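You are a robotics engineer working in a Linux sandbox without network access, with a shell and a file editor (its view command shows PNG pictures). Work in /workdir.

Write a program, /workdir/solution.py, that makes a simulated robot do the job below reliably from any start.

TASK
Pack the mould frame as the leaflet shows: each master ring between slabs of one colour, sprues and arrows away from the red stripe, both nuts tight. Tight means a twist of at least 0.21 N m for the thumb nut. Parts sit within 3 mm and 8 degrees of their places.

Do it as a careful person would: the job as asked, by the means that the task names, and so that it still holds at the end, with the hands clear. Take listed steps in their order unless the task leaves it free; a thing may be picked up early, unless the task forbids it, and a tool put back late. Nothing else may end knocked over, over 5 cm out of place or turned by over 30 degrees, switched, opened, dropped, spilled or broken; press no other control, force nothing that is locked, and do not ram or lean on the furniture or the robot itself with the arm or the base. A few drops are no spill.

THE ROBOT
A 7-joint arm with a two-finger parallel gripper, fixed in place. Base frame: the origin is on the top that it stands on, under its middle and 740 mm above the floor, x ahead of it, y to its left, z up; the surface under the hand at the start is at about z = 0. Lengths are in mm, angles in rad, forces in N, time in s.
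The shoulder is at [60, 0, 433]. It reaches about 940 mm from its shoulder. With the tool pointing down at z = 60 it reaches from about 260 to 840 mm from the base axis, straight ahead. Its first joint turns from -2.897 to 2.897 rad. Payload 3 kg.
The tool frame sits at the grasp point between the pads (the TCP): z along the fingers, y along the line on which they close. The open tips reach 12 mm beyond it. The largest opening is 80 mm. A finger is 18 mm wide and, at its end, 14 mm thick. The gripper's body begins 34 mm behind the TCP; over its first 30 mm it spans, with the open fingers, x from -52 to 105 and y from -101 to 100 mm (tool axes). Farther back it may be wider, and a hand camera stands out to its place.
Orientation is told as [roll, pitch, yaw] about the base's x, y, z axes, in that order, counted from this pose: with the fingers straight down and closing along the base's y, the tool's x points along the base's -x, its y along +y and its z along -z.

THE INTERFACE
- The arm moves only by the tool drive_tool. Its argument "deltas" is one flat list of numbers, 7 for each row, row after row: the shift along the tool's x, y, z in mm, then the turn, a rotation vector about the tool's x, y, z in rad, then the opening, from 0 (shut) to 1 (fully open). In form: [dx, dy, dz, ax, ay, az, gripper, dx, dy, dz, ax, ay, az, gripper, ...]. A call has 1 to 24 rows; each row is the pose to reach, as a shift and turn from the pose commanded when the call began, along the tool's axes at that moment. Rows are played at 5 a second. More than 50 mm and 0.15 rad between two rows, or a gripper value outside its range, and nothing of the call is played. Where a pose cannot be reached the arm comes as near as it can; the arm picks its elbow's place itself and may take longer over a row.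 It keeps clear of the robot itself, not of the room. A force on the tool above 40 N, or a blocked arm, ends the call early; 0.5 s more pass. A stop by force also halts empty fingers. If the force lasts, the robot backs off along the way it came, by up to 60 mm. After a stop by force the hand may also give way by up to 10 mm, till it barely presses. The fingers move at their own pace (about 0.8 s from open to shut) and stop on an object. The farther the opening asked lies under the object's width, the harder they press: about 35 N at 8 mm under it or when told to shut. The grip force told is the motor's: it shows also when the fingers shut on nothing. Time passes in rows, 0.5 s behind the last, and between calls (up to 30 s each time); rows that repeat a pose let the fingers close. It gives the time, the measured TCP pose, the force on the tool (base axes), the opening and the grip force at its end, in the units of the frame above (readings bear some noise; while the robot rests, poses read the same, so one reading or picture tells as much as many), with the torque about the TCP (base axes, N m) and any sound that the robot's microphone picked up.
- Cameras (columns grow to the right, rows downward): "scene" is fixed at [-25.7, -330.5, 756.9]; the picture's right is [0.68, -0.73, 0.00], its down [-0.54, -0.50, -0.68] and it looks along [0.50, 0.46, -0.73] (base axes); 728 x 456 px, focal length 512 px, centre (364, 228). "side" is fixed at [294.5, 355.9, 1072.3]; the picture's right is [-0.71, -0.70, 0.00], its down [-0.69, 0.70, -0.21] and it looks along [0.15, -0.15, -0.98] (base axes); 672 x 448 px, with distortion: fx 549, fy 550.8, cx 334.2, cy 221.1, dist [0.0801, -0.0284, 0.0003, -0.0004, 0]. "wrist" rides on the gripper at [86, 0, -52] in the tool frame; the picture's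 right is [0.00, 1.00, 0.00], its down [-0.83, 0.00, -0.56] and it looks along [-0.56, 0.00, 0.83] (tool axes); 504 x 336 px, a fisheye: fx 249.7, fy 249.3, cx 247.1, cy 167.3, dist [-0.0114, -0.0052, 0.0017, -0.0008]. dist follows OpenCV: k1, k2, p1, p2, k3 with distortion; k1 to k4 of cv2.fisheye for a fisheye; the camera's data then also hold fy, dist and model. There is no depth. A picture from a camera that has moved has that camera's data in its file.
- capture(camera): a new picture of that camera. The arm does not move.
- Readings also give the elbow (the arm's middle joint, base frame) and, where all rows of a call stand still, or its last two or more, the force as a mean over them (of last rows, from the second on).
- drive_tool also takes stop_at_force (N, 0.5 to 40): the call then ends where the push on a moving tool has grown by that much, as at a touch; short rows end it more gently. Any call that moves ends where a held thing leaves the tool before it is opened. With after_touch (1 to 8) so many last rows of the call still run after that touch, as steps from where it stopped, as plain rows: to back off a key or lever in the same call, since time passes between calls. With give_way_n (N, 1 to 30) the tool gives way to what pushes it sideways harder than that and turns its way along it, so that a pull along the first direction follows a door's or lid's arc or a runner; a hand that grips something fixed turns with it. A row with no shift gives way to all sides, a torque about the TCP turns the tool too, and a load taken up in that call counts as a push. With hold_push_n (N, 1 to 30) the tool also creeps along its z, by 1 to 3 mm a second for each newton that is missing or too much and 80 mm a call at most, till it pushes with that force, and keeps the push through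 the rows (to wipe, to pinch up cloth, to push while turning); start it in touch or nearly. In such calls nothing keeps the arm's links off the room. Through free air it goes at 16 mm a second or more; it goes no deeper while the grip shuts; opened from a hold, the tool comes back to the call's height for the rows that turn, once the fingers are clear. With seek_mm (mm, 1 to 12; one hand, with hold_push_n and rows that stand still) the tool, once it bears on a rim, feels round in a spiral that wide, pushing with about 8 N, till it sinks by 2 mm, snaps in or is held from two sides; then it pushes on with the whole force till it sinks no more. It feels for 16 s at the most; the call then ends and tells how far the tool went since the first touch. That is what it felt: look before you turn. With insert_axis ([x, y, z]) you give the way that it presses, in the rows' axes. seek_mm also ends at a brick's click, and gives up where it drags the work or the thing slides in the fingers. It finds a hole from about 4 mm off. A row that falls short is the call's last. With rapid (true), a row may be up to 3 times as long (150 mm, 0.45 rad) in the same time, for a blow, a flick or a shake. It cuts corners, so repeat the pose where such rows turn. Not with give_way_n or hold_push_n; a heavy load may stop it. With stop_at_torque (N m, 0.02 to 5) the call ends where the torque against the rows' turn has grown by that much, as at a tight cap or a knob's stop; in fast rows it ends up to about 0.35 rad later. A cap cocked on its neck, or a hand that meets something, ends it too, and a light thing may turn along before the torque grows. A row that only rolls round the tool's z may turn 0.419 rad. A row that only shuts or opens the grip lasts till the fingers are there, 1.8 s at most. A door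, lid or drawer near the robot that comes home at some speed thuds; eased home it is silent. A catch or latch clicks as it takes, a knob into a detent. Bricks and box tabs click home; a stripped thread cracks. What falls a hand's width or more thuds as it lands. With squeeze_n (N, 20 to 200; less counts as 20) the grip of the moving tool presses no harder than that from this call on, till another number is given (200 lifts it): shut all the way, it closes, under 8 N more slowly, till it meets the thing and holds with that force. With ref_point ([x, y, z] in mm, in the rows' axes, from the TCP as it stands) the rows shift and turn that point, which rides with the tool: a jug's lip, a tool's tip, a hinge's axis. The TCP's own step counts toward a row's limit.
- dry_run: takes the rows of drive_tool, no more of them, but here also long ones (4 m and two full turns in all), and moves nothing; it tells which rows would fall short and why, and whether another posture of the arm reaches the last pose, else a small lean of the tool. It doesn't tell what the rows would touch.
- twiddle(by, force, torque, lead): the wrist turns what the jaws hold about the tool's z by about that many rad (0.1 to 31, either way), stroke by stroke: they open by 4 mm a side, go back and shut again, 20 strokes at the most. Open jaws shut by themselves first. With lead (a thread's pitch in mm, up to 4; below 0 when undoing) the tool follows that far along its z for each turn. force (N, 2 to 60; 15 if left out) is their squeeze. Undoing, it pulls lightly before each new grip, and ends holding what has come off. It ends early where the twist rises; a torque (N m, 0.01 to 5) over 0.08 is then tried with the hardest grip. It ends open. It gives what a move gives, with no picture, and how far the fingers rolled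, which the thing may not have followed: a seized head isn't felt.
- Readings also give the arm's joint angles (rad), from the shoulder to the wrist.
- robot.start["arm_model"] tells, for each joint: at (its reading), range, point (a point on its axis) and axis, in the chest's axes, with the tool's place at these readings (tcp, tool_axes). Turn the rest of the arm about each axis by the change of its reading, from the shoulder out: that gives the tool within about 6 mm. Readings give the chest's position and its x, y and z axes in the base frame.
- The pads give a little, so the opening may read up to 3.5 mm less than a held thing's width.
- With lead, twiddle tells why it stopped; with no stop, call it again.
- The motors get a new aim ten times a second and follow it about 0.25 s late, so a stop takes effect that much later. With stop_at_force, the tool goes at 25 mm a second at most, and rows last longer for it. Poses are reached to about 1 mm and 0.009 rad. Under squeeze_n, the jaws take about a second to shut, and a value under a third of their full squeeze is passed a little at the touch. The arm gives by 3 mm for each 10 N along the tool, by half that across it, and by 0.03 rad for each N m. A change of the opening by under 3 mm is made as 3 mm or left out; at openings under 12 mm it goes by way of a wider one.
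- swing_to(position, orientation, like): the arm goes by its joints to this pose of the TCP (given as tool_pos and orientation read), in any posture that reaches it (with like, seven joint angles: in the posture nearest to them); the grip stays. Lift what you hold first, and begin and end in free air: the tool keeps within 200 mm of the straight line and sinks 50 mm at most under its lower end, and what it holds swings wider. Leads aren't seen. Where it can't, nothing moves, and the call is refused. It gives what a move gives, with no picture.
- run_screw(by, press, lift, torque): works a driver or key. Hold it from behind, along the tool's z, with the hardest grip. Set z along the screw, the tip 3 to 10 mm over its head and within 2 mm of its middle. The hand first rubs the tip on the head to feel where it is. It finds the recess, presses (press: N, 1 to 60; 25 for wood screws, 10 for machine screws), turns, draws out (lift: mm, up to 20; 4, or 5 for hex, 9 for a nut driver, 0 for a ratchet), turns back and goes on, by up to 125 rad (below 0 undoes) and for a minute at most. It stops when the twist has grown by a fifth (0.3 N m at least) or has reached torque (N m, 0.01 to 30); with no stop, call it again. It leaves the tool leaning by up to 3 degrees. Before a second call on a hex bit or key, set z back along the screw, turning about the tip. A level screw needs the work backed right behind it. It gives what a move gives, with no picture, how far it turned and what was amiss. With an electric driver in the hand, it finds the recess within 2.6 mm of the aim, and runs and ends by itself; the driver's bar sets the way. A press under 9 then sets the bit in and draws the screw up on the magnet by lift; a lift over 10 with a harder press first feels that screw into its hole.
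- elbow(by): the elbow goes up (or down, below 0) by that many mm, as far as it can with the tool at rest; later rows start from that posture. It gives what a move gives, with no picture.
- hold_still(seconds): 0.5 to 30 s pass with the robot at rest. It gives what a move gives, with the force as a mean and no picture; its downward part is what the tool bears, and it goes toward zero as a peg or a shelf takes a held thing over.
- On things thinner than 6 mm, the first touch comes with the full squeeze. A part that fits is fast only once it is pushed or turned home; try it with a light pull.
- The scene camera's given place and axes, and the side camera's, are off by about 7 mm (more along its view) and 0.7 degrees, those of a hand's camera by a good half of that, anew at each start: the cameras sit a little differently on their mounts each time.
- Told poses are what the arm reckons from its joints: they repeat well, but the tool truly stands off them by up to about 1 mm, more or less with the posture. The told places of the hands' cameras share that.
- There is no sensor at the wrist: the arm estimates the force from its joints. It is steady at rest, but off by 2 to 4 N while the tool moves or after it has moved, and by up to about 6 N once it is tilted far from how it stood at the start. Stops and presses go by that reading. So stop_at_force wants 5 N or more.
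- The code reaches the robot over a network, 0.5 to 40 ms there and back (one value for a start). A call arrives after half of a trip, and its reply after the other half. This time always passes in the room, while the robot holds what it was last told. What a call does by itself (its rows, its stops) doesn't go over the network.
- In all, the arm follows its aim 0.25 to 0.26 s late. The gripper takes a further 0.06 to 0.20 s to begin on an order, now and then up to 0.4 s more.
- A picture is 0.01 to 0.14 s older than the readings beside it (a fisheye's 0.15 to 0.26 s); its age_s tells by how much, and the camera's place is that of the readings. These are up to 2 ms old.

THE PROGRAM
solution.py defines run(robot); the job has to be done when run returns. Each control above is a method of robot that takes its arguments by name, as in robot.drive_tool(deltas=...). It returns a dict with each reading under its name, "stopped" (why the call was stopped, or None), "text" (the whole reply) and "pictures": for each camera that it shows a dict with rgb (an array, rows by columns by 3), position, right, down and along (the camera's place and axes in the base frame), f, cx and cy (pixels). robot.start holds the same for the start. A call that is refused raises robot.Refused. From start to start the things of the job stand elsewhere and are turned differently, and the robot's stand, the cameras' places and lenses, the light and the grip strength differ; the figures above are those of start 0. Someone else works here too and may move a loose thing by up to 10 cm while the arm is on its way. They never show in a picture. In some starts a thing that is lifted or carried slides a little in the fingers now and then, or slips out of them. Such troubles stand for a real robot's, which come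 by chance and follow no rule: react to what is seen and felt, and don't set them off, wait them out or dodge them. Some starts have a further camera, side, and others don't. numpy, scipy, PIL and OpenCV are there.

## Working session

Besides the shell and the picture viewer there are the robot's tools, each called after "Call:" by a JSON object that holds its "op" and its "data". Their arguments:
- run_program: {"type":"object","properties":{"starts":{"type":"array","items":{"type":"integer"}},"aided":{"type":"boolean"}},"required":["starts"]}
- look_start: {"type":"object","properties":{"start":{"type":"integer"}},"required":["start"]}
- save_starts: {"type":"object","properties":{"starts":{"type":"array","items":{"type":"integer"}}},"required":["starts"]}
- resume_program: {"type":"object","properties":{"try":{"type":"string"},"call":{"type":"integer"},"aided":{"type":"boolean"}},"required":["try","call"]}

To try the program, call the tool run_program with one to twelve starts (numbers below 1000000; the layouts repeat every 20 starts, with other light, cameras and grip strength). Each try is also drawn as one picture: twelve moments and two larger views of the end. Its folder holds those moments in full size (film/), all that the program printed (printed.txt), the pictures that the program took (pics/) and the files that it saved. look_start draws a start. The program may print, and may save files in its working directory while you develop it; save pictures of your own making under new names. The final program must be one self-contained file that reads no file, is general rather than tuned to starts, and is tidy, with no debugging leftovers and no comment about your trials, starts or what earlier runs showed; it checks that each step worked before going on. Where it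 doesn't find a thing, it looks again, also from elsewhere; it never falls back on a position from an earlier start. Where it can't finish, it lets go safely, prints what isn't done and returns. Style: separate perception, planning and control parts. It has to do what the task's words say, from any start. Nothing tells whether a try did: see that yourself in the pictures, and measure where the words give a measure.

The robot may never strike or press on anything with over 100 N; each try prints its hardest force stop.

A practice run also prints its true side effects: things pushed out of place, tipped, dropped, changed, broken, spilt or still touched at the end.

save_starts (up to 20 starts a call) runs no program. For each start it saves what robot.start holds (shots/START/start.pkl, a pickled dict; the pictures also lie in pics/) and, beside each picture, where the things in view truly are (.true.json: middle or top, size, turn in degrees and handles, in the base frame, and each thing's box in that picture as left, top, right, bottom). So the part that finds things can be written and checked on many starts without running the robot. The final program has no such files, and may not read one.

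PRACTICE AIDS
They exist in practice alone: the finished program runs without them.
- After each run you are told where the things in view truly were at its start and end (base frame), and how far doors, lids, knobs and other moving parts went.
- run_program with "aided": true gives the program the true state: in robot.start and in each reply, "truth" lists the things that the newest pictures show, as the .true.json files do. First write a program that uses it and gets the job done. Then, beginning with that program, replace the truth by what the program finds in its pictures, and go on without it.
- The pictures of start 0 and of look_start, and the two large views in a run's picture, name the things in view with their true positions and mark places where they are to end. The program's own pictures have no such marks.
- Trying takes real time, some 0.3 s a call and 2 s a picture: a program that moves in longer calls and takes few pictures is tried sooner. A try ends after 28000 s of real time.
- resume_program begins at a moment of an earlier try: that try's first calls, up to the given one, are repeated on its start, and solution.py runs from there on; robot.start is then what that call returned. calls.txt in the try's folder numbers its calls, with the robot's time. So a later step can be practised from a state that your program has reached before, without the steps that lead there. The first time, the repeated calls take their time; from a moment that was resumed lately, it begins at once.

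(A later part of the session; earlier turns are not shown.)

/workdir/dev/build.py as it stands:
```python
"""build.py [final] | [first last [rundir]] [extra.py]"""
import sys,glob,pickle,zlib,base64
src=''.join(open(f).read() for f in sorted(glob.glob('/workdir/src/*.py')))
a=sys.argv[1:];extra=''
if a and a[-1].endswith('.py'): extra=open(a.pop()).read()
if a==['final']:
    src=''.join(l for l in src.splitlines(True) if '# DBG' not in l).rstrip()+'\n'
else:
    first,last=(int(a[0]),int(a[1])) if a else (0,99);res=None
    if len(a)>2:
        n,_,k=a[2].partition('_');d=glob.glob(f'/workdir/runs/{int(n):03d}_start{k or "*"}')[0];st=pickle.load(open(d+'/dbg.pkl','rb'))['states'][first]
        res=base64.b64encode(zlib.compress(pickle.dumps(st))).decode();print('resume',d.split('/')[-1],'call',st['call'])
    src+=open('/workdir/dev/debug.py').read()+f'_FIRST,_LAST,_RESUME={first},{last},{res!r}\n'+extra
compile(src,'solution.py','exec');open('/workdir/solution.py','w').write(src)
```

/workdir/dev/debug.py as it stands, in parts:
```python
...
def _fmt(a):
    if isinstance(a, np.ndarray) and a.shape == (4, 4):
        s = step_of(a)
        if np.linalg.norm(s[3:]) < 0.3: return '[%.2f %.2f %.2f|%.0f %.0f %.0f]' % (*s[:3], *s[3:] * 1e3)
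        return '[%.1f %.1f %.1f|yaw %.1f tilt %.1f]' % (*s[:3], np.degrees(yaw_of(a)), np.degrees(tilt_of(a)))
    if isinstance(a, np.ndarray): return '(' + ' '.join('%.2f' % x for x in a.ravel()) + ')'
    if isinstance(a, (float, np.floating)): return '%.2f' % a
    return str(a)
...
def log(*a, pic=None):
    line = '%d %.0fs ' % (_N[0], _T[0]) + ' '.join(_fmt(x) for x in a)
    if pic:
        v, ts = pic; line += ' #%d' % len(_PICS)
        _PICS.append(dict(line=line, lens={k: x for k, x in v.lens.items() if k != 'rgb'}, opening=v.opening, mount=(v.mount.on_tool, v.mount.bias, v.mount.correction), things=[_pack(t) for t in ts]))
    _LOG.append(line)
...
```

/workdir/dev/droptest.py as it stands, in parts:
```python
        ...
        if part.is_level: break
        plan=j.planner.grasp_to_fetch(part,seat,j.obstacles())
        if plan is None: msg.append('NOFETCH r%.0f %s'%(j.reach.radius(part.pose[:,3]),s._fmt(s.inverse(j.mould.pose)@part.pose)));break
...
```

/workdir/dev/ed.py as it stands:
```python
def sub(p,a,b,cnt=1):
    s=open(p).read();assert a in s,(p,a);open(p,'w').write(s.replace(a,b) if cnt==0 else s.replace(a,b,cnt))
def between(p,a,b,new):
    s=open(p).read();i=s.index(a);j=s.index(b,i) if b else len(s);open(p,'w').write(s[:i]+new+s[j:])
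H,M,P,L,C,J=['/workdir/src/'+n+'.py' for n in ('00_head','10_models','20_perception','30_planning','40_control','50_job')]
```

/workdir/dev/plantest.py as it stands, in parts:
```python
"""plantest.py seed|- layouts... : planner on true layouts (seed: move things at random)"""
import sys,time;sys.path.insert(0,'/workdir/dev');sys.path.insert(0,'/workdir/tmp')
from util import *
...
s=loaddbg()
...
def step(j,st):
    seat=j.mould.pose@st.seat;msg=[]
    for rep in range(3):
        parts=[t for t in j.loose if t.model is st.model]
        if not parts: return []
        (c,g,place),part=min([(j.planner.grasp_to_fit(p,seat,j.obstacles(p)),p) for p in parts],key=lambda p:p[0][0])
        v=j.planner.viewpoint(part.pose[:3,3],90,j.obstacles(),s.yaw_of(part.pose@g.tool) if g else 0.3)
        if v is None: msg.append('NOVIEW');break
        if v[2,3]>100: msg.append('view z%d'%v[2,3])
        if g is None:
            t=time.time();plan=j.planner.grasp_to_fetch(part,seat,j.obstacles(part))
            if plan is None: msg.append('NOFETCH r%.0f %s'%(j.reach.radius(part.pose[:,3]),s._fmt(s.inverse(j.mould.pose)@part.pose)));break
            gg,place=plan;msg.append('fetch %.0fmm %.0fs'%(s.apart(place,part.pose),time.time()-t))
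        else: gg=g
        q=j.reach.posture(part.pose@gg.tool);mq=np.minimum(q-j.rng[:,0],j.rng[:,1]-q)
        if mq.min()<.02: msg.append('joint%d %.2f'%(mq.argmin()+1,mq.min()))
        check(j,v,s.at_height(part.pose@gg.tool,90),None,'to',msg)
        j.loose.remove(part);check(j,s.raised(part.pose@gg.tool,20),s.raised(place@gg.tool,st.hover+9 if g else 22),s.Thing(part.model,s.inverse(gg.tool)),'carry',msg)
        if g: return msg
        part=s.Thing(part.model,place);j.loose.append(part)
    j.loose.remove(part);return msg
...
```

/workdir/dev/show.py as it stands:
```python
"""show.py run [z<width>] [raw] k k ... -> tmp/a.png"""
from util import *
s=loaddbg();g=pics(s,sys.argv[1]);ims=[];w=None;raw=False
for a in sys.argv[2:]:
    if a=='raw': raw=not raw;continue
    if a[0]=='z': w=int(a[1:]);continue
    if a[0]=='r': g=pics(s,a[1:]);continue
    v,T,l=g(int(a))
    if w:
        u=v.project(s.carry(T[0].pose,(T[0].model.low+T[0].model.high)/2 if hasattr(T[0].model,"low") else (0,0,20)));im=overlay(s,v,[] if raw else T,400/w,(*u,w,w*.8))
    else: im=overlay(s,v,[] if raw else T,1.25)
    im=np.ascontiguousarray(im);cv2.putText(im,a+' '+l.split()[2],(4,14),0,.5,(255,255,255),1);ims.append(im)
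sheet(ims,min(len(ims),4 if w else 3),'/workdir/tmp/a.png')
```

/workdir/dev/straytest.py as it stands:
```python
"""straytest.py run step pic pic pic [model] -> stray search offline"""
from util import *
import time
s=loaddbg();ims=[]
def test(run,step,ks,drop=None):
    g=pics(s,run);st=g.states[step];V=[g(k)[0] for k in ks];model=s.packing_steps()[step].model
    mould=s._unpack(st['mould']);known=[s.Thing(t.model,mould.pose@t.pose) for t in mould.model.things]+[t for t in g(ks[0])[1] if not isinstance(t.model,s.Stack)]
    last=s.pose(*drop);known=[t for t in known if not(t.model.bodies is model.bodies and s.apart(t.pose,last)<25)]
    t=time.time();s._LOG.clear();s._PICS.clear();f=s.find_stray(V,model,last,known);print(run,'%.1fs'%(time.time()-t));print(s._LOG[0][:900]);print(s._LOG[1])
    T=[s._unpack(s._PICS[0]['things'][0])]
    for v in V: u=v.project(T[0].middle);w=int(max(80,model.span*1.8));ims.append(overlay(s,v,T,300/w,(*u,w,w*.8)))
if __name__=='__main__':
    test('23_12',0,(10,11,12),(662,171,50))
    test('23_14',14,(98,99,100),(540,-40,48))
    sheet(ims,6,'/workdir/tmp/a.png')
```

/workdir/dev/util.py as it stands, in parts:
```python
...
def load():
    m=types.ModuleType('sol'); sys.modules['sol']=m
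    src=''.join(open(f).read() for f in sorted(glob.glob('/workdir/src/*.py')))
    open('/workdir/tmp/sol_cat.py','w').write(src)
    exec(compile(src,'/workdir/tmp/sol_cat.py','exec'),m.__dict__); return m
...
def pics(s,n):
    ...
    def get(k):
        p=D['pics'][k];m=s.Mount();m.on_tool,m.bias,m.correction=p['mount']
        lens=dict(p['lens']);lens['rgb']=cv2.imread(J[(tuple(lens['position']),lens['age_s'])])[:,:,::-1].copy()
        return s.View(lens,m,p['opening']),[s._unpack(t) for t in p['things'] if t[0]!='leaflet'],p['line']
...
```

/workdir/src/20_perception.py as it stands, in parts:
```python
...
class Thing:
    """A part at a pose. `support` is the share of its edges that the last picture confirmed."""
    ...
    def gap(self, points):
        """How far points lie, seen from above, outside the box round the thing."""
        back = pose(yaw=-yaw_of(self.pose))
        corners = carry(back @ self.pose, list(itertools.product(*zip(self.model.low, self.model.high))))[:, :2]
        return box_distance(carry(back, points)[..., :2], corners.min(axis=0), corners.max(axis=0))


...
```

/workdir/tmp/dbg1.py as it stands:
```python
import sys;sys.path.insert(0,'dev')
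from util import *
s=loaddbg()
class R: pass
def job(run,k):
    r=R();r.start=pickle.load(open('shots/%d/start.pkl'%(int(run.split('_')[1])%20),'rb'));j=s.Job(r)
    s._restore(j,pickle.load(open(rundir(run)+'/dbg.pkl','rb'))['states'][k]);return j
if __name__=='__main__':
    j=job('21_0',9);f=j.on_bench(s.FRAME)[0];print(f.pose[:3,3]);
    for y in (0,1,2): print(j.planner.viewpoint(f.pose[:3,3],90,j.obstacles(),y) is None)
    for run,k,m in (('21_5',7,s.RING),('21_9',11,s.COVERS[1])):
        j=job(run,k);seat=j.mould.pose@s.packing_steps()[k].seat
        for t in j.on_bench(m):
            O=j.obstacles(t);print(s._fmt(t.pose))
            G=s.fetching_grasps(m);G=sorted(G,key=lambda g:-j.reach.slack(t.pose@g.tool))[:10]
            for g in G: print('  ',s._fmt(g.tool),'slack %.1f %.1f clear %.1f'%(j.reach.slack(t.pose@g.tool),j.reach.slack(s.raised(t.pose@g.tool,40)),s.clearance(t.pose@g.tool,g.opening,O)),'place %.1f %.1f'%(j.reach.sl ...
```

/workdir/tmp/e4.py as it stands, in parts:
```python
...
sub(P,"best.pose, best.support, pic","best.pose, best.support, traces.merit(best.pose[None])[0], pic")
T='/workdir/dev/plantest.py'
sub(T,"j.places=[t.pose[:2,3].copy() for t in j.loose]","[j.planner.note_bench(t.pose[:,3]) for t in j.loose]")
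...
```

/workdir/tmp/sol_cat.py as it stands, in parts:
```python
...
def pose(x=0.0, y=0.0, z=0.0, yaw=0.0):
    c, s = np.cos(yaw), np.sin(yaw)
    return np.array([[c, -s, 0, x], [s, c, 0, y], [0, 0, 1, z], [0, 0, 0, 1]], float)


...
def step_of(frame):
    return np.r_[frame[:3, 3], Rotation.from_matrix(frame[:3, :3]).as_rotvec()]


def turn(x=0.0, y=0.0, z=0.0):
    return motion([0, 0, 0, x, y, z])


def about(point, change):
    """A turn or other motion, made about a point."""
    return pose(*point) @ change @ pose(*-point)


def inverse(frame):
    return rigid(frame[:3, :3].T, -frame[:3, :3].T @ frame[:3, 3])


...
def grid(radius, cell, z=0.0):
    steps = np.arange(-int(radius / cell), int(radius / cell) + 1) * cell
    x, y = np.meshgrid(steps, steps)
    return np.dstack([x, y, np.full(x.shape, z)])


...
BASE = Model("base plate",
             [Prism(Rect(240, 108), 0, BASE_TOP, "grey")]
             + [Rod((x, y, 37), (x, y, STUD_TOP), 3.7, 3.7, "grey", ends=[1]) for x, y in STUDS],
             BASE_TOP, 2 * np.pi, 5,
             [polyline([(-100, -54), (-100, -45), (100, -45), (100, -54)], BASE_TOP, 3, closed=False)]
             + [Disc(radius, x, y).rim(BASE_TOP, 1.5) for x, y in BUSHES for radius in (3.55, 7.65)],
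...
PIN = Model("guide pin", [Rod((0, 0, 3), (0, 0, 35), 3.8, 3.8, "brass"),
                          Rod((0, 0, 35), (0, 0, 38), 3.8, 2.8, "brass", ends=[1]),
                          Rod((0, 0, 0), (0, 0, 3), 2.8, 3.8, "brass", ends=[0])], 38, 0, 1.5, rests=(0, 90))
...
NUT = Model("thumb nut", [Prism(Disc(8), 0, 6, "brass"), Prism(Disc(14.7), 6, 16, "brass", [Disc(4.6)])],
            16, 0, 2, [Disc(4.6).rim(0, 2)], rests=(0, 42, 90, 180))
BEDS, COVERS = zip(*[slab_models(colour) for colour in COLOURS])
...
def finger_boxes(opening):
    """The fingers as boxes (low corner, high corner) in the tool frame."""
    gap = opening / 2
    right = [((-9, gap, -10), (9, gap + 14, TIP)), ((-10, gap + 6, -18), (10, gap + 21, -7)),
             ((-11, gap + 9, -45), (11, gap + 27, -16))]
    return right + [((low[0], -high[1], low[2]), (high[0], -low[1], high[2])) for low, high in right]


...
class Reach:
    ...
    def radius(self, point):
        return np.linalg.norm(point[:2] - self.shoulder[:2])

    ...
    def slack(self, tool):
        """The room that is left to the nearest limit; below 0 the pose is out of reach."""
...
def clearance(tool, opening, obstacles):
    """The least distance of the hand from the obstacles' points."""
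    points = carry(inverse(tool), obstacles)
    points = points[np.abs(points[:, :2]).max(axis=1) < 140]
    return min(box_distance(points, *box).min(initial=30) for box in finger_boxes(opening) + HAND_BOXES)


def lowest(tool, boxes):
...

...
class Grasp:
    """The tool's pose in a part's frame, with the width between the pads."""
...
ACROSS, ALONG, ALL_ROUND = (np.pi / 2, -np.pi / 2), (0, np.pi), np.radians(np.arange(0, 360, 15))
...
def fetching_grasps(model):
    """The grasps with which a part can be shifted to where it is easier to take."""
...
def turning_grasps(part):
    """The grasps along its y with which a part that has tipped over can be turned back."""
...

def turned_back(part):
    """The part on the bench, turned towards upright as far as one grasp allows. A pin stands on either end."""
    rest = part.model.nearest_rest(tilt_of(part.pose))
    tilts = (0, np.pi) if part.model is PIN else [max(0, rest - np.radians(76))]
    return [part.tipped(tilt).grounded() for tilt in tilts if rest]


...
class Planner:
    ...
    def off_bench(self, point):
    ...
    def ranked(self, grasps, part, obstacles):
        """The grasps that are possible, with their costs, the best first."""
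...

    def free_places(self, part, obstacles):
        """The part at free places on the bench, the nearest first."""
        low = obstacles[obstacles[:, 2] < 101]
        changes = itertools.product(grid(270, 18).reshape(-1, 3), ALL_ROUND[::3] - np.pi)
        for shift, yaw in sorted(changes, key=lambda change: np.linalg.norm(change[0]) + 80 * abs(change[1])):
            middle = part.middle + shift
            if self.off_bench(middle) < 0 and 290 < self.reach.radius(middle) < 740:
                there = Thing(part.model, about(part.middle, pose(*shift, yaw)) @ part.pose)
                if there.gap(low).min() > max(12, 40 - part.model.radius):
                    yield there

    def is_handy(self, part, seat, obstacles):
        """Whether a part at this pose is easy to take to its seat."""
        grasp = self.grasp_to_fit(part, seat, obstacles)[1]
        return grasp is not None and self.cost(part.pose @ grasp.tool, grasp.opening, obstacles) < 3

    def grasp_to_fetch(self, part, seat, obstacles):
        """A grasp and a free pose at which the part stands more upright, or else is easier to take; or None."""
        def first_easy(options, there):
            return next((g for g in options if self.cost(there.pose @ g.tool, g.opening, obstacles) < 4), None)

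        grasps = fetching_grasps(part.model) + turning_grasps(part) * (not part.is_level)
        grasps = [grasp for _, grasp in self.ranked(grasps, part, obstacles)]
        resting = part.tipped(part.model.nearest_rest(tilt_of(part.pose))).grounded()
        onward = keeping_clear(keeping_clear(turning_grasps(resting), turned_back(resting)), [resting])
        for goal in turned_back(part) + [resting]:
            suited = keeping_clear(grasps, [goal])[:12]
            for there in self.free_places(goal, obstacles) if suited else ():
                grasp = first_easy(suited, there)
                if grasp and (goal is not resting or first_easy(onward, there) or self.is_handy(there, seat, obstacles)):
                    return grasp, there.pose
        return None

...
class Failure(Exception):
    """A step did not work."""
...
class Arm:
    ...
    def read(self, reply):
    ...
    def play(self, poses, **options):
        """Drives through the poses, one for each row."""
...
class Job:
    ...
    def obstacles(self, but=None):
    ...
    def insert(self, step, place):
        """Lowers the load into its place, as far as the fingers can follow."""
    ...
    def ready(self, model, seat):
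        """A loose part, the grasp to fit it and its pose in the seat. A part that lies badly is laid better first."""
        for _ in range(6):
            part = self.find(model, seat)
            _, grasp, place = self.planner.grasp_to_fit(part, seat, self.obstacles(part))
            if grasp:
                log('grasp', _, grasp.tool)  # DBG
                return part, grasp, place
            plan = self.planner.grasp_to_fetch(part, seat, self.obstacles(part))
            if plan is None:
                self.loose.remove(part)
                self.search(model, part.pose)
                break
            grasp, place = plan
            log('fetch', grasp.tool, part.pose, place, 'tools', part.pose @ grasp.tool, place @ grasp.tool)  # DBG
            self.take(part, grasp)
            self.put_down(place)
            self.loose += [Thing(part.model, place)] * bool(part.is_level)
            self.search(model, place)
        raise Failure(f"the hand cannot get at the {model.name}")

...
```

```bash
cd /workdir && cat > tmp/e5.py <<'E'
import sys; sys.path.insert(0,'/workdir/dev')
from ed import *
sub(M,'rests=(0, 42, 90, 180)','rests=(0, 42, 90, 179.9)')
between(L,'    def free_places','    def is_handy','''    def free_places(self, part, obstacles, raised_floor):
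        """The part at free places on the bench, or on a thing that serves as a floor; the nearest first."""
        changes = itertools.product(grid(342, 18).reshape(-1, 3), ALL_ROUND[::3] - np.pi)
        for shift, yaw in sorted(changes, key=lambda change: np.linalg.norm(change[0]) + 80 * abs(change[1])):
            middle = part.middle + shift
            if self.off_bench(middle) < 0 and 290 < self.reach.radius(middle) < 740:
                foot = raised_floor.model.level if raised_floor and raised_floor.gap(middle) < -18 else 0
                there = Thing(part.model, about(part.middle, pose(*shift[:2], foot, yaw)) @ part.pose)
                beside = obstacles[(obstacles[:, 2] > foot + 1) & (obstacles[:, 2] < 101)]
                if there.gap(beside).min() > max(12, 30 - part.model.radius):
                    yield there

''')
sub(L,'def grasp_to_fetch(self, part, seat, obstacles):','def grasp_to_fetch(self, part, seat, obstacles, raised_floor):')
sub(L,'self.free_places(goal, obstacles)','self.free_places(goal, obstacles, raised_floor)')
sub(L,'''        grasps = fetching_grasps(part.model) + turning_grasps(part) * (not part.is_level)
''','''        grasps = fetching_grasps(part.model) + ([] if part.is_level else turning_grasps(part) + end_grasps(part))
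''')
sub(L,'''def turned_back(part):''','''def end_grasps(part):
    """The grasps on the foot and the top of a part that lies on its side."""
    length, ways = part.model.high[2], itertools.product(ALL_ROUND, ACROSS, (-6, 0, 6))
    return [Grasp(pose(0, 0, length / 2, yaw) @ turn(x=side) @ pose(aside, 0, -9), length, 12 + abs(aside) / 2, 8)
            for yaw, side, aside in ways]


def turned_back(part):''')
sub(J,'''            plan = self.planner.grasp_to_fetch(part, seat, self.obstacles(part))
''','''            bare_base = Thing(BASE, self.mould.pose) if model is PIN else None
            plan = self.planner.grasp_to_fetch(part, seat, self.obstacles(part), bare_base)
''')
sub('/workdir/dev/plantest.py','grasp_to_fetch(part,seat,j.obstacles(part))','grasp_to_fetch(part,seat,j.obstacles(part),None)')
sub('/workdir/dev/droptest.py','grasp_to_fetch(part,seat,j.obstacles())','grasp_to_fetch(part,seat,j.obstacles(),s.Thing(s.BASE,j.mould.pose) if m is s.PIN else None)')
E
python3 tmp/e5.py; cd dev; (python3 droptest.py 0 12 0 3 > ../tmp/o1.txt 2>&1 &  python3 droptest.py 0 12 2 8 > ../tmp/o2.txt 2>&1; wait); cat ../tmp/o1.txt ../tmp/o2.txt
```

```text
0 pin h12 3s 90>180 lean -30>60 d73
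0 pin h14 3s 90>180 lean -21>69 d72
0 pin h12 4s 90>90 lean -0>0 d80, 90>0 lean -30>60 d104
0 pin h14 3s 90>0 lean -30>60 d21
0 nut h44 1s 90>14 lean -33>43 d46
0 nut h0 1s 90>14 lean -30>46 d7
0 pin h12 2s 90>0 lean 51>-39 d91
0 pin h14 3s 90>180 lean -18>72 d34
0 pin h12 3s 90>90 lean -0>0 d231, 90>180 lean -30>60 d249
0 pin h14 3s 90>180 lean -33>57 d14
0 nut h0 9s 90>90 lean -0>0 d90, 90>14 lean -33>43 d57
0 nut h0 1s 42>0 lean -12>30 d5
3 pin h14 3s 90>0 lean 51>-39 d66
3 pin h12 2s 90>180 lean 51>-39 d57
3 pin h14 2s 90>0 lean -30>60 d37
3 pin h6 2s 90>0 lean -30>60 d127
3 nut h0 4s 180>180 lean -9>-9 d131, 180>104 lean 42>-34 d60, 90>14 lean -30>46 d41
3 nut h0 1s 90>14 lean 45>-31 d41
3 pin h0 3s 90>90 lean -0>-0 d185, 90>180 lean -30>60 d285
3 pin h14 3s 90>0 lean -30>60 d108
3 pin h0 2s 90>90 lean -0>0 d55, 90>180 lean -30>60 d139
3 pin h6 3s 90>90 lean -0>-0 d114, 90>0 lean -30>60 d191
3 nut h0 5s 90>90 lean -0>0 d57, 90>14 lean 42>-34 d60
3 nut h0 1s 90>14 lean -33>43 d44
2 pin h12 4s 90>90 lean -0>0 d338, 90>180 lean -30>60 d122
2 pin h0 5s 90>90 lean -0>-0 d180, 90>0 lean -30>60 d122
2 pin h12 3s 90>90 lean -0>-0 d196, 90>180 lean -30>60 d135
2 pin h14 3s 90>0 lean -30>60 d109
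2 nut h0 1s 42>0 lean -3>35 d5
2 nut h0 3s 90>14 lean -33>43 d103
2 pin h0 2s 90>90 lean -0>0 d170, 90>0 lean -30>60 d92
2 pin h14 2s 90>180 lean -33>57 d35
2 pin h14 2s 90>0 lean -33>57 d98
2 pin h6 5s 90>90 lean -0>0 d194, 90>0 lean -30>60 d111
2 nut h0 2s 180>180 lean 39>39 d109, 180>104 lean -30>46 d8, 90>14 lean -30>46 d6
2 nut h0 2s 90>14 lean -33>43 d87
8 pin h12 4s 90>90 lean -0>-0 d109, 90>180 lean -30>60 d119
8 pin h14 6s 90>90 lean -0>-0 d204, 90>180 lean -30>60 d88
8 pin h0 1s NOFETCH r614 [-125.5 -0.7 3.8|yaw 114.8 tilt 90.0]
8 pin h14 3s 90>0 lean -18>72 d1
8 nut h0 1s 42>0 lean 3>45 d45
8 nut h0 3s 90>90 lean -0>0 d72, 90>14 lean 45>-31 d6
8 pin h12 2s 90>90 lean -0>-0 d194, 90>180 lean -30>60 d143
8 pin h6 2s 90>180 lean -30>60 d137
8 pin h0 2s 90>90 lean -0>-0 d74, 90>0 lean -30>60 d141
8 pin h6 3s 90>180 lean -30>60 d97
8 nut h0 2s 42>0 lean -7>35 d5
8 nut h0 4s 180>180 lean -0>-0 d25, 180>104 lean -30>46 d65, 90>90 lean 3>3 d54, 90>14 lean -30>46 d6
```

```bash
cd /workdir && cat > tmp/drop.py <<'E'
_RNG=[None];_TODO=[False]
_fit=Job.fit;_travel=Job.travel
def _fit2(self,step):
    if _RNG[0] is None: _RNG[0]=np.random.default_rng(int(abs(self.robot.start['pictures']['scene']['position'][0])*1000)+_SEED)
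    _TODO[0]=_RNG[0].random()<_PROB.get(step.model.name.split()[-1],0)
    _fit(self,step)
def _travel2(self,goal):
    if not(self.load and _TODO[0]): return _travel(self,goal)
    _TODO[0]=False;arm=self.arm;got=[]
    arm.play=lambda poses,**k: got.extend(poses)
    _travel(self,goal);del arm.play
    n=int(_RNG[0].integers(1,len(got)-2));arm.play(got[:max(0,n-10)]);P=got[max(0,n-10):n+3]
    rows=[np.r_[step_of(inverse(arm.aim)@p),min(1,(arm.width+9)/80)*(k>=len(P)-4)] for k,p in enumerate(P)]
    r=self.robot.drive_tool(deltas=np.ravel(rows).tolist());arm.read(r);arm.aim=arm.pose if r['stopped'] else P[-1];arm.width=0.0
    log('DROP',n,len(got),inverse(self.mould.pose)@arm.pose@self.load.pose)
    raise Failure('dropped')
Job.fit=_fit2;Job.travel=_travel2
_SEED=0;_PROB=dict(pin=1,frame=1,bed=.7,ring=1,cover=.7,plate=1,nut=1)
E
python3 dev/build.py 0 1 tmp/drop.py
```

```text
(no output)
```

Call:
{"op": "run_program", "data": {"starts": [0,2,3,8], "aided": true}}

```text
start 0: the program ran to its end; ended at 340 s after 227 calls; force stops 0; side effects: none; picture: runs/026_start0/film.png
truly, at the start (base frame, mm): guide pin middle [744.0, 278.0, 23.0], turned 43.0 degrees; guide pin middle [700.0, 237.0, 23.0], turned 43.0 degrees; window frame middle [235.0, 15.0, 6.0], turned -135.0 degrees; window frame middle [333.0, -85.0, 6.0], turned -129.0 degrees; pink rubber bed middle [508.0, 389.0, 6.0], turned -99.0 degrees; pink rubber cover middle [682.0, 325.0, 6.0], turned -137.0 degrees; master ring middle [441.0, 310.0, 5.0], turned 104.0 degrees; orange rubber bed middle [631.0, 390.0, 6.0], turned -138.0 degrees; orange rubber cover middle [749.0, 405.0, 6.0], turned -162.0 degrees; master ring middle [414.0, 234.0, 5.0], turned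 135.0 degrees; blue rubber bed middle [539.0, 505.0, 6.0], turned -168.0 degrees; blue rubber cover middle [623.0, 258.0, 6.0], turned -133.0 degrees; master ring middle [364.0, 172.0, 5.0], turned 105.0 degrees; press plate middle [592.0, 69.0, 14.0], turned -133.0 degrees; thumb nut middle [482.0, -88.0, 8.0], turned 61.0 degrees; thumb nut middle [409.0, -151.0, 8.0], turned 82.0 degrees
truly, at the end (base frame, mm): guide pin middle [450.0, 65.0, 24.0], turned 55.0 degrees; guide pin middle [545.0, 241.0, 24.0], turned 52.0 degrees; window frame middle [235.0, 15.0, 6.0], turned -135.0 degrees; window frame middle [333.0, -85.0, 6.0], turned -129.0 degrees; pink rubber bed middle [508.0, 389.0, 6.0], turned -99.0 degrees; pink rubber cover middle [682.0, 325.0, 6.0], turned -137.0 degrees; master ring middle [441.0, 310.0, 5.0], turned 104.0 degrees; orange rubber bed middle [631.0, 390.0, 6.0], turned -138.0 degrees; orange rubber cover middle [749.0, 405.0, 6.0], turned -162.0 degrees; master ring middle [414.0, 234.0, 5.0], turned 135.0 degrees; blue rubber bed middle [539.0, 505.0, 6.0], turned -168.0 degrees; blue rubber cover middle [623.0, 258.0, 6.0], turned -133.0 degrees; master ring middle [364.0, 172.0, 5.0], turned 105.0 degrees; press plate middle [592.0, 69.0, 14.0], turned -133.0 degrees; thumb nut middle [482.0, -88.0, 8.0], turned 61.0 degrees; thumb nut middle [409.0, -151.0, 8.0], turned 82.0 degrees
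guide pin: dropped
guide pin: dropped

start 2: the program ran to its end; ended at 321 s after 229 calls; force stops 0; side effects: none; picture: runs/026_start2/film.png
truly, at the start (base frame, mm): guide pin middle [793.0, 184.0, 23.0], turned 42.0 degrees; guide pin middle [749.0, 144.0, 23.0], turned 42.0 degrees; window frame middle [253.0, 6.0, 6.0], turned -153.0 degrees; window frame middle [375.0, -112.0, 6.0], turned -138.0 degrees; pink rubber bed middle [546.0, 346.0, 6.0], turned -101.0 degrees; pink rubber cover middle [716.0, 278.0, 6.0], turned -132.0 degrees; master ring middle [496.0, 279.0, 5.0], turned 106.0 degrees; orange rubber bed middle [589.0, 428.0, 6.0], turned -168.0 degrees; orange rubber cover middle [785.0, 319.0, 6.0], turned -158.0 degrees; master ring middle [458.0, 195.0, 5.0], turned 119.0 degrees; blue rubber bed middle [666.0, 357.0, 6.0], turned -135.0 degrees; blue rubber cover middle [665.0, 233.0, 6.0], turned -134.0 degrees; master ring middle [420.0, 134.0, 5.0], turned 125.0 degrees; press plate middle [601.0, 22.0, 14.0], turned -135.0 degrees; thumb nut middle [515.0, -107.0, 8.0], turned 36.0 degrees; thumb nut middle [423.0, -188.0, 8.0], turned 31.0 degrees
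truly, at the end (base frame, mm): guide pin middle [580.0, 206.0, 24.0], turned 40.0 degrees; guide pin middle [645.0, 188.0, 4.0], turned 55.0 degrees; window frame middle [253.0, 6.0, 6.0], turned -153.0 degrees; window frame middle [375.0, -112.0, 6.0], turned -138.0 degrees; pink rubber bed middle [546.0, 346.0, 6.0], turned -101.0 degrees; pink rubber cover middle [716.0, 278.0, 6.0], turned -132.0 degrees; master ring middle [496.0, 279.0, 5.0], turned 106.0 degrees; orange rubber bed middle [589.0, 428.0, 6.0], turned -168.0 degrees; orange rubber cover middle [785.0, 319.0, 6.0], turned -158.0 degrees; master ring middle [458.0, 195.0, 5.0], turned 119.0 degrees; blue rubber bed middle [666.0, 357.0, 6.0], turned -135.0 degrees; blue rubber cover middle [665.0, 233.0, 6.0], turned -134.0 degrees; master ring middle [420.0, 134.0, 5.0], turned 125.0 degrees; press plate middle [601.0, 22.0, 14.0], turned -135.0 degrees; thumb nut middle [515.0, -107.0, 8.0], turned 36.0 degrees; thumb nut middle [423.0, -188.0, 8.0], turned 31.0 degrees
guide pin: dropped
guide pin: the hand cannot get at the guide pin
guide pin: the hand cannot get at the guide pin
guide pin: the hand cannot get at the guide pin
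guide pin: the hand cannot get at the guide pin
guide pin: the hand cannot get at the guide pin
guide pin: the hand cannot get at the guide pin
guide pin: the hand cannot get at the guide pin
guide pin: the hand cannot get at the guide pin
guide pin: the hand cannot get at the guide pin
guide pin: the hand cannot get at the guide pin

start 3: the program ran to its end; ended at 323 s after 245 calls; force stops 0; side effects: none; picture: runs/026_start3/film.png
truly, at the start (base frame, mm): guide pin middle [744.0, -361.0, 23.0], turned 26.0 degrees; guide pin middle [690.0, -388.0, 23.0], turned 26.0 degrees; window frame middle [212.0, -175.0, 6.0], turned 180.0 degrees; window frame middle [167.0, -295.0, 6.0], turned -177.0 degrees; pink rubber bed middle [634.0, -155.0, 6.0], turned 165.0 degrees; pink rubber cover middle [709.0, -242.0, 6.0], turned -180.0 degrees; master ring middle [451.0, -79.0, 5.0], turned 72.0 degrees; orange rubber bed middle [582.0, -27.0, 6.0], turned 172.0 degrees; orange rubber cover middle [815.0, -280.0, 6.0], turned 165.0 degrees; master ring middle [486.0, -145.0, 5.0], turned 54.0 degrees; blue rubber bed middle [754.0, -72.0, 6.0], turned -159.0 degrees; blue rubber cover middle [642.0, -243.0, 6.0], turned -170.0 degrees; master ring middle [402.0, -138.0, 5.0], turned 94.0 degrees; press plate middle [460.0, -370.0, 14.0], turned 175.0 degrees; thumb nut middle [307.0, -384.0, 8.0], turned 2.0 degrees; thumb nut middle [192.0, -408.0, 8.0], turned -16.0 degrees
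truly, at the end (base frame, mm): guide pin middle [561.0, -332.0, 4.0], turned 85.0 degrees; guide pin middle [556.0, -215.0, 24.0], turned -6.0 degrees; window frame middle [212.0, -175.0, 6.0], turned 180.0 degrees; window frame middle [167.0, -295.0, 6.0], turned -177.0 degrees; pink rubber bed middle [634.0, -155.0, 6.0], turned 165.0 degrees; pink rubber cover middle [709.0, -242.0, 6.0], turned -180.0 degrees; master ring middle [451.0, -79.0, 5.0], turned 72.0 degrees; orange rubber bed middle [582.0, -27.0, 6.0], turned 172.0 degrees; orange rubber cover middle [815.0, -280.0, 6.0], turned 165.0 degrees; master ring middle [486.0, -145.0, 5.0], turned 54.0 degrees; blue rubber bed middle [754.0, -72.0, 6.0], turned -159.0 degrees; blue rubber cover middle [642.0, -243.0, 6.0], turned -170.0 degrees; master ring middle [402.0, -138.0, 5.0], turned 94.0 degrees; press plate middle [460.0, -370.0, 14.0], turned 175.0 degrees; thumb nut middle [307.0, -384.0, 8.0], turned 2.0 degrees; thumb nut middle [192.0, -408.0, 8.0], turned -16.0 degrees
guide pin: dropped
guide pin: dropped
guide pin: the hand cannot get at the guide pin
guide pin: the hand cannot get at the guide pin
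guide pin: the hand cannot get at the guide pin
guide pin: the hand cannot get at the guide pin
guide pin: the hand cannot get at the guide pin
guide pin: the hand cannot get at the guide pin
guide pin: the hand cannot get at the guide pin
guide pin: the hand cannot get at the guide pin
guide pin: the hand cannot get at the guide pin

start 8: the program ran to its end; ended at 220 s after 134 calls; force stops 0; side effects: none; picture: runs/026_start8/film.png
truly, at the start (base frame, mm): guide pin middle [358.0, 749.0, 23.0], turned 88.0 degrees; guide pin middle [355.0, 689.0, 23.0], turned 88.0 degrees; window frame middle [54.0, 315.0, 6.0], turned -90.0 degrees; window frame middle [275.0, 192.0, 6.0], turned -80.0 degrees; pink rubber bed middle [91.0, 626.0, 6.0], turned -60.0 degrees; pink rubber cover middle [279.0, 706.0, 6.0], turned -96.0 degrees; master ring middle [75.0, 506.0, 5.0], turned 146.0 degrees; orange rubber bed middle [121.0, 714.0, 6.0], turned -93.0 degrees; orange rubber cover middle [274.0, 787.0, 6.0], turned -124.0 degrees; master ring middle [155.0, 468.0, 5.0], turned -171.0 degrees; blue rubber bed middle [120.0, 813.0, 6.0], turned -105.0 degrees; blue rubber cover middle [265.0, 628.0, 6.0], turned -87.0 degrees; master ring middle [128.0, 364.0, 5.0], turned -176.0 degrees; press plate middle [364.0, 442.0, 14.0], turned -87.0 degrees; thumb nut middle [371.0, 294.0, 8.0], turned 89.0 degrees; thumb nut middle [388.0, 240.0, 8.0], turned 77.0 degrees
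truly, at the end (base frame, mm): guide pin middle [215.0, 556.0, 24.0], turned 70.0 degrees; guide pin middle [273.0, 364.0, 24.0], turned 124.0 degrees; window frame middle [54.0, 315.0, 6.0], turned -90.0 degrees; window frame middle [275.0, 192.0, 6.0], turned -80.0 degrees; pink rubber bed middle [91.0, 626.0, 6.0], turned -60.0 degrees; pink rubber cover middle [279.0, 706.0, 6.0], turned -96.0 degrees; master ring middle [75.0, 506.0, 5.0], turned 146.0 degrees; orange rubber bed middle [121.0, 714.0, 6.0], turned -93.0 degrees; orange rubber cover middle [274.0, 787.0, 6.0], turned -124.0 degrees; master ring middle [155.0, 468.0, 5.0], turned -171.0 degrees; blue rubber bed middle [120.0, 813.0, 6.0], turned -105.0 degrees; blue rubber cover middle [265.0, 628.0, 6.0], turned -87.0 degrees; master ring middle [128.0, 364.0, 5.0], turned -176.0 degrees; press plate middle [364.0, 442.0, 14.0], turned -87.0 degrees; thumb nut middle [371.0, 294.0, 8.0], turned 89.0 degrees; thumb nut middle [388.0, 240.0, 8.0], turned 77.0 degrees
guide pin: dropped
guide pin: dropped
```

```bash
cd /workdir && for s in 0 2 3 8; do echo "== $s"; grep -E 'DROP|FAIL|!!|Error|DONE|stray |fetch|caught|inhand|== ' runs/026_start$s/log.txt | awk '!($3=="stray" && seen[$1]++)' | awk '/cannot get/{c++} c<2' | cut -c1-200 | sed -E 's/fetch \[[^]]*\] \[[^]]*\]/fetch/'; done
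```

```text
== 0
33 64s == step 0 guide pin real 89
44 85s DROP 7 20 [-131.2 7.9 67.7|yaw -173.9 tilt 0.3]
44 85s FAIL dropped
56 98s stray guide pin [634.6 239.9 11.2|yaw -128.6 tilt 0.0] 0.77 1.69 #10
68 119s inhand [0.19 0.04 -0.09|1 0 0] 0.55 [0.14 0.13 -0.18|1 0 0] 0.58 
83 134s == step 1 guide pin real 144
95 154s DROP 19 32 [27.3 39.6 37.5|yaw 171.3 tilt 0.3]
95 154s FAIL dropped
108 168s stray guide pin [507.4 119.6 16.2|yaw 19.5 tilt 90.0] 0.61 2.86 #25
111 173s fetch [452.8 264.7 3.8|yaw 18.9 tilt 90.0] tools [530.9 129.0 26.2|yaw 18.9 tilt 180.0] [476.9 273.0 13.8|yaw 18.9 ti
120 192s inhand [-0.01 -0.09 0.03|5 -2 -0] 0.53 [-0.08 -0.07 -0.01|6 -3 -0] 0.58 
139 218s stray guide pin [487.6 276.8 2.9|yaw -161.8 tilt 90.0] 0.63 3.16 #34
142 222s fetch [541.1 330.4 3.8|yaw -161.7 tilt 90.0] tools [475.2 272.5 12.9|yaw -161.7 tilt 180.0] [529.2 326.5 13.8|yaw -1
151 235s inhand [-0.18 -0.13 0.32|0 -1 -0] 0.55 [-0.52 -0.12 0.00|0 -2 -0] 0.61 
170 255s stray guide pin [541.9 332.1 3.7|yaw -160.5 tilt 90.0] 0.56 3.15 #43
173 260s fetch [469.8 271.7 0.0|yaw -115.8 tilt 0.0] tools [513.1 322.0 15.7|yaw 19.2 tilt 150.0] [475.0 282.4 30.4|yaw 64.
182 276s inhand [-0.18 0.05 -0.12|-0 -0 -0] 0.60 [-0.09 0.04 -0.92|0 -0 0] 0.60 
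201 301s stray guide pin [470.0 271.4 0.0|yaw -149.8 tilt 0.0] 0.86 3.21 #52
213 326s inhand [-0.00 0.06 -0.05|1 0 0] 0.68 [-0.04 0.09 -0.07|1 0 0] 0.75 
227 340s DONE
== 2
32 64s == step 0 guide pin real 85
43 83s DROP 8 20 [-114.5 12.1 67.8|yaw -173.3 tilt 0.3]
43 83s FAIL dropped
55 100s stray guide pin [661.7 176.0 3.5|yaw 143.1 tilt 90.0] 0.64 3.15 #10
67 123s inhand [0.01 -0.08 0.00|-0 -0 -0] 0.71 [-0.02 -0.09 -0.02|-0 -1 -0] 0.71 
81 137s == step 1 guide pin real 139
94 156s stray guide pin [661.7 176.7 4.4|yaw 145.6 tilt 93.3] 0.73 3.09 #22
94 156s FAIL the hand cannot get at the guide pin
109 173s stray guide pin [661.6 176.1 3.7|yaw 144.9 tilt 90.0] 0.74 3.20 #30
== 3
33 65s == step 0 guide pin real 81
45 86s DROP 13 24 [-112.8 -7.1 67.9|yaw -141.7 tilt 0.1]
45 86s FAIL dropped
60 106s stray guide pin [598.5 -270.7 0.0|yaw 142.7 tilt 0.0] 0.74 3.12 #11
72 128s inhand [-0.12 0.06 0.01|0 1 0] 0.72 [-0.09 0.07 0.02|-0 0 0] 0.73 
87 143s == step 1 guide pin real 135
99 161s DROP 13 31 [-65.1 65.8 28.1|yaw 168.1 tilt 0.9]
99 161s FAIL dropped
112 174s stray guide pin [580.0 -333.9 3.8|yaw 179.1 tilt 90.0] 0.63 2.51 #26
125 190s stray guide pin [542.0 -333.7 3.7|yaw 0.0 tilt 90.0] 0.64 2.36 #33
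125 190s FAIL the hand cannot get at the guide pin
140 207s stray guide pin [542.6 -331.7 2.2|yaw -3.7 tilt 90.0] 0.76 2.79 #41
== 8
33 65s == step 0 guide pin real 87
45 89s DROP 11 22 [-115.1 -9.2 68.1|yaw -171.5 tilt 0.3]
45 89s FAIL dropped
60 109s stray guide pin [267.4 602.7 1.4|yaw -104.2 tilt 54.9] 0.72 2.50 #11
72 132s inhand [0.11 0.10 -0.04|-0 -1 0] 0.75 [0.19 0.09 -1.47|0 -0 0] 0.49 
85 145s == step 1 guide pin real 139
88 148s fetch [263.2 515.9 14.0|yaw -103.2 tilt 0.0] tools [259.5 572.0 29.2|yaw 76.8 tilt 180.0] [264.3 520.2 56.1|yaw 76.
97 164s DROP 13 16 [-56.56 18.88 36.16|-1 -0 -231]
97 164s FAIL dropped
109 182s stray guide pin [263.3 515.0 13.9|yaw -171.9 tilt 0.0] 0.96 2.62 #26
121 207s inhand [-0.06 -0.09 0.02|-1 0 -0] 0.79 [-0.06 -0.09 0.02|-1 0 -0] 0.79 
134 220s DONE
```

```bash
cd /workdir && python3 dev/show.py 26_0 z130 10 11 25 26 r26_2 30 31 r26_3 26 27 r26_8 11 12 r26_0 52 53
```

```text
(no output)
```

View /workdir/tmp/a.png

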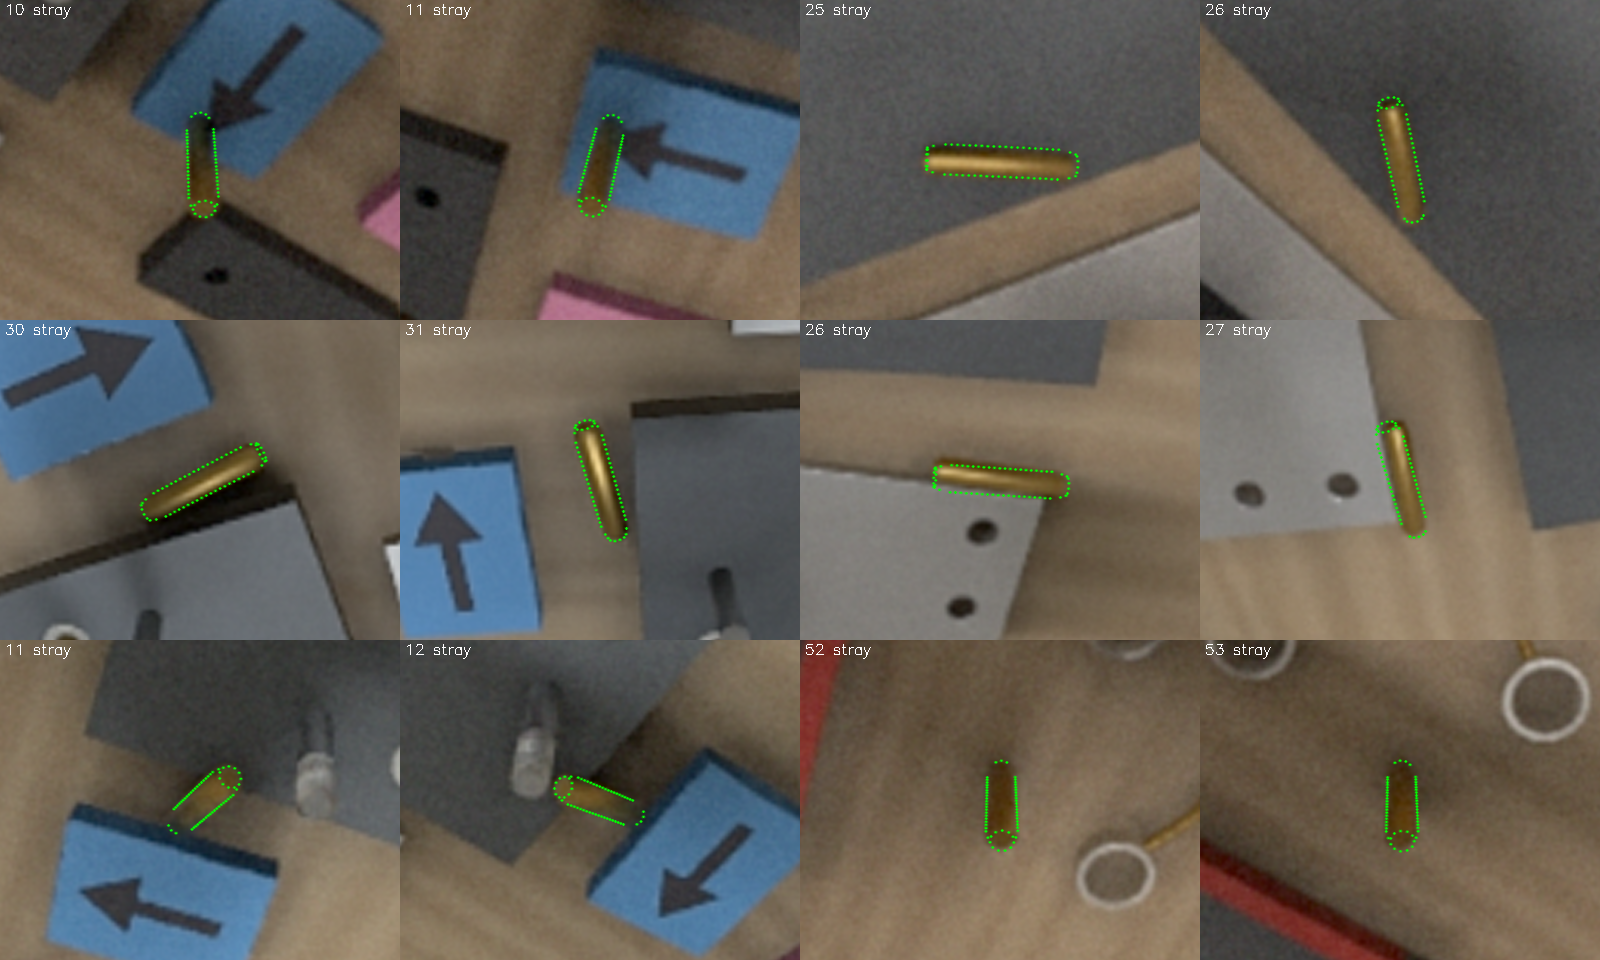

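```bash
cd /workdir && cat > tmp/dbg2.py <<'E'
from dbg1 import *
for run,k,p in (('26_2',1,30),('26_3',1,26)):
    j=job(run,k);g=pics(s,run);part=g(p)[1][0];j.loose=[t for t in g(p+3)[1] if t.model is not s.PIN];O=j.obstacles();P=j.planner
    print(s._fmt(part.pose))
    for G in (s.end_grasps(part),s.turning_grasps(part)):
        R=P.ranked(G,part,O);print(len(R),[(round(c,1),s._fmt(part.pose@x.tool)) for c,x in R[:2]])
    for x in s.end_grasps(part):
        T=part.pose@x.tool
        if T[2,2]<-.99: print(s._fmt(T),j.reach.slack(T),s.lowest(T,s.finger_boxes(x.opening)),s.clearance(T,x.opening,O),P.off_bench(T[:,3]))
    print(P.grasp_to_fetch(part,j.mould.pose,O,s.Thing(s.BASE,j.mould.pose)))
E
PYTHONPATH=tmp python3 tmp/dbg2.py; awk '$1>=81 && $1<=112' runs/026_start2/log.txt | grep -v strays | cut -c1-150
```

```text
81 137s placed [0.15 -0.12 -0.04|0 -0 0] 0.93 0.83 #20
81 137s == step 1 guide pin real 139
84 140s confirm guide pin [0.00 0.21 0.12|-36 -0 0] 0.63 0.90 #21
94 156s stray guide pin [661.7 176.7 4.4|yaw 145.6 tilt 93.3] 0.73 3.09 #22
94 156s stray guide pin [661.7 176.7 4.4|yaw 145.6 tilt 93.3] 0.73 3.09 #23
94 156s stray guide pin [661.7 176.7 4.4|yaw 145.6 tilt 93.3] 0.73 3.09 #24
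94 156s survey #25
94 156s survey #26
94 156s survey #27
94 156s FAIL the hand cannot get at the guide pin
95 156s recover 80.00 [667.8 178.8 140.1|yaw -155.1 tilt 179.9] #28
99 162s confirm guide pin [-0.03 0.34 0.55|35 0 2] 0.47 0.86 #29
109 173s stray guide pin [661.6 176.1 3.7|yaw 144.9 tilt 90.0] 0.74 3.20 #30
109 173s stray guide pin [661.6 176.1 3.7|yaw 144.9 tilt 90.0] 0.74 3.20 #31
109 173s stray guide pin [661.6 176.1 3.7|yaw 144.9 tilt 90.0] 0.74 3.20 #32
109 173s survey #33
109 173s survey #34
109 173s survey #35
109 173s FAIL the hand cannot get at the guide pin
110 173s recover 80.00 [656.9 171.1 140.2|yaw 55.2 tilt 179.9] #36Traceback (most recent call last):
  File "/workdir/tmp/dbg2.py", line 1, in <module>
    from dbg1 import *
  File "/workdir/tmp/dbg1.py", line 2, in <module>
    from util import *
  File "/workdir/dev/util.py", line 1, in <module>
    import numpy as np, cv2, pickle
ModuleNotFoundError: No module named 'cv2'
```

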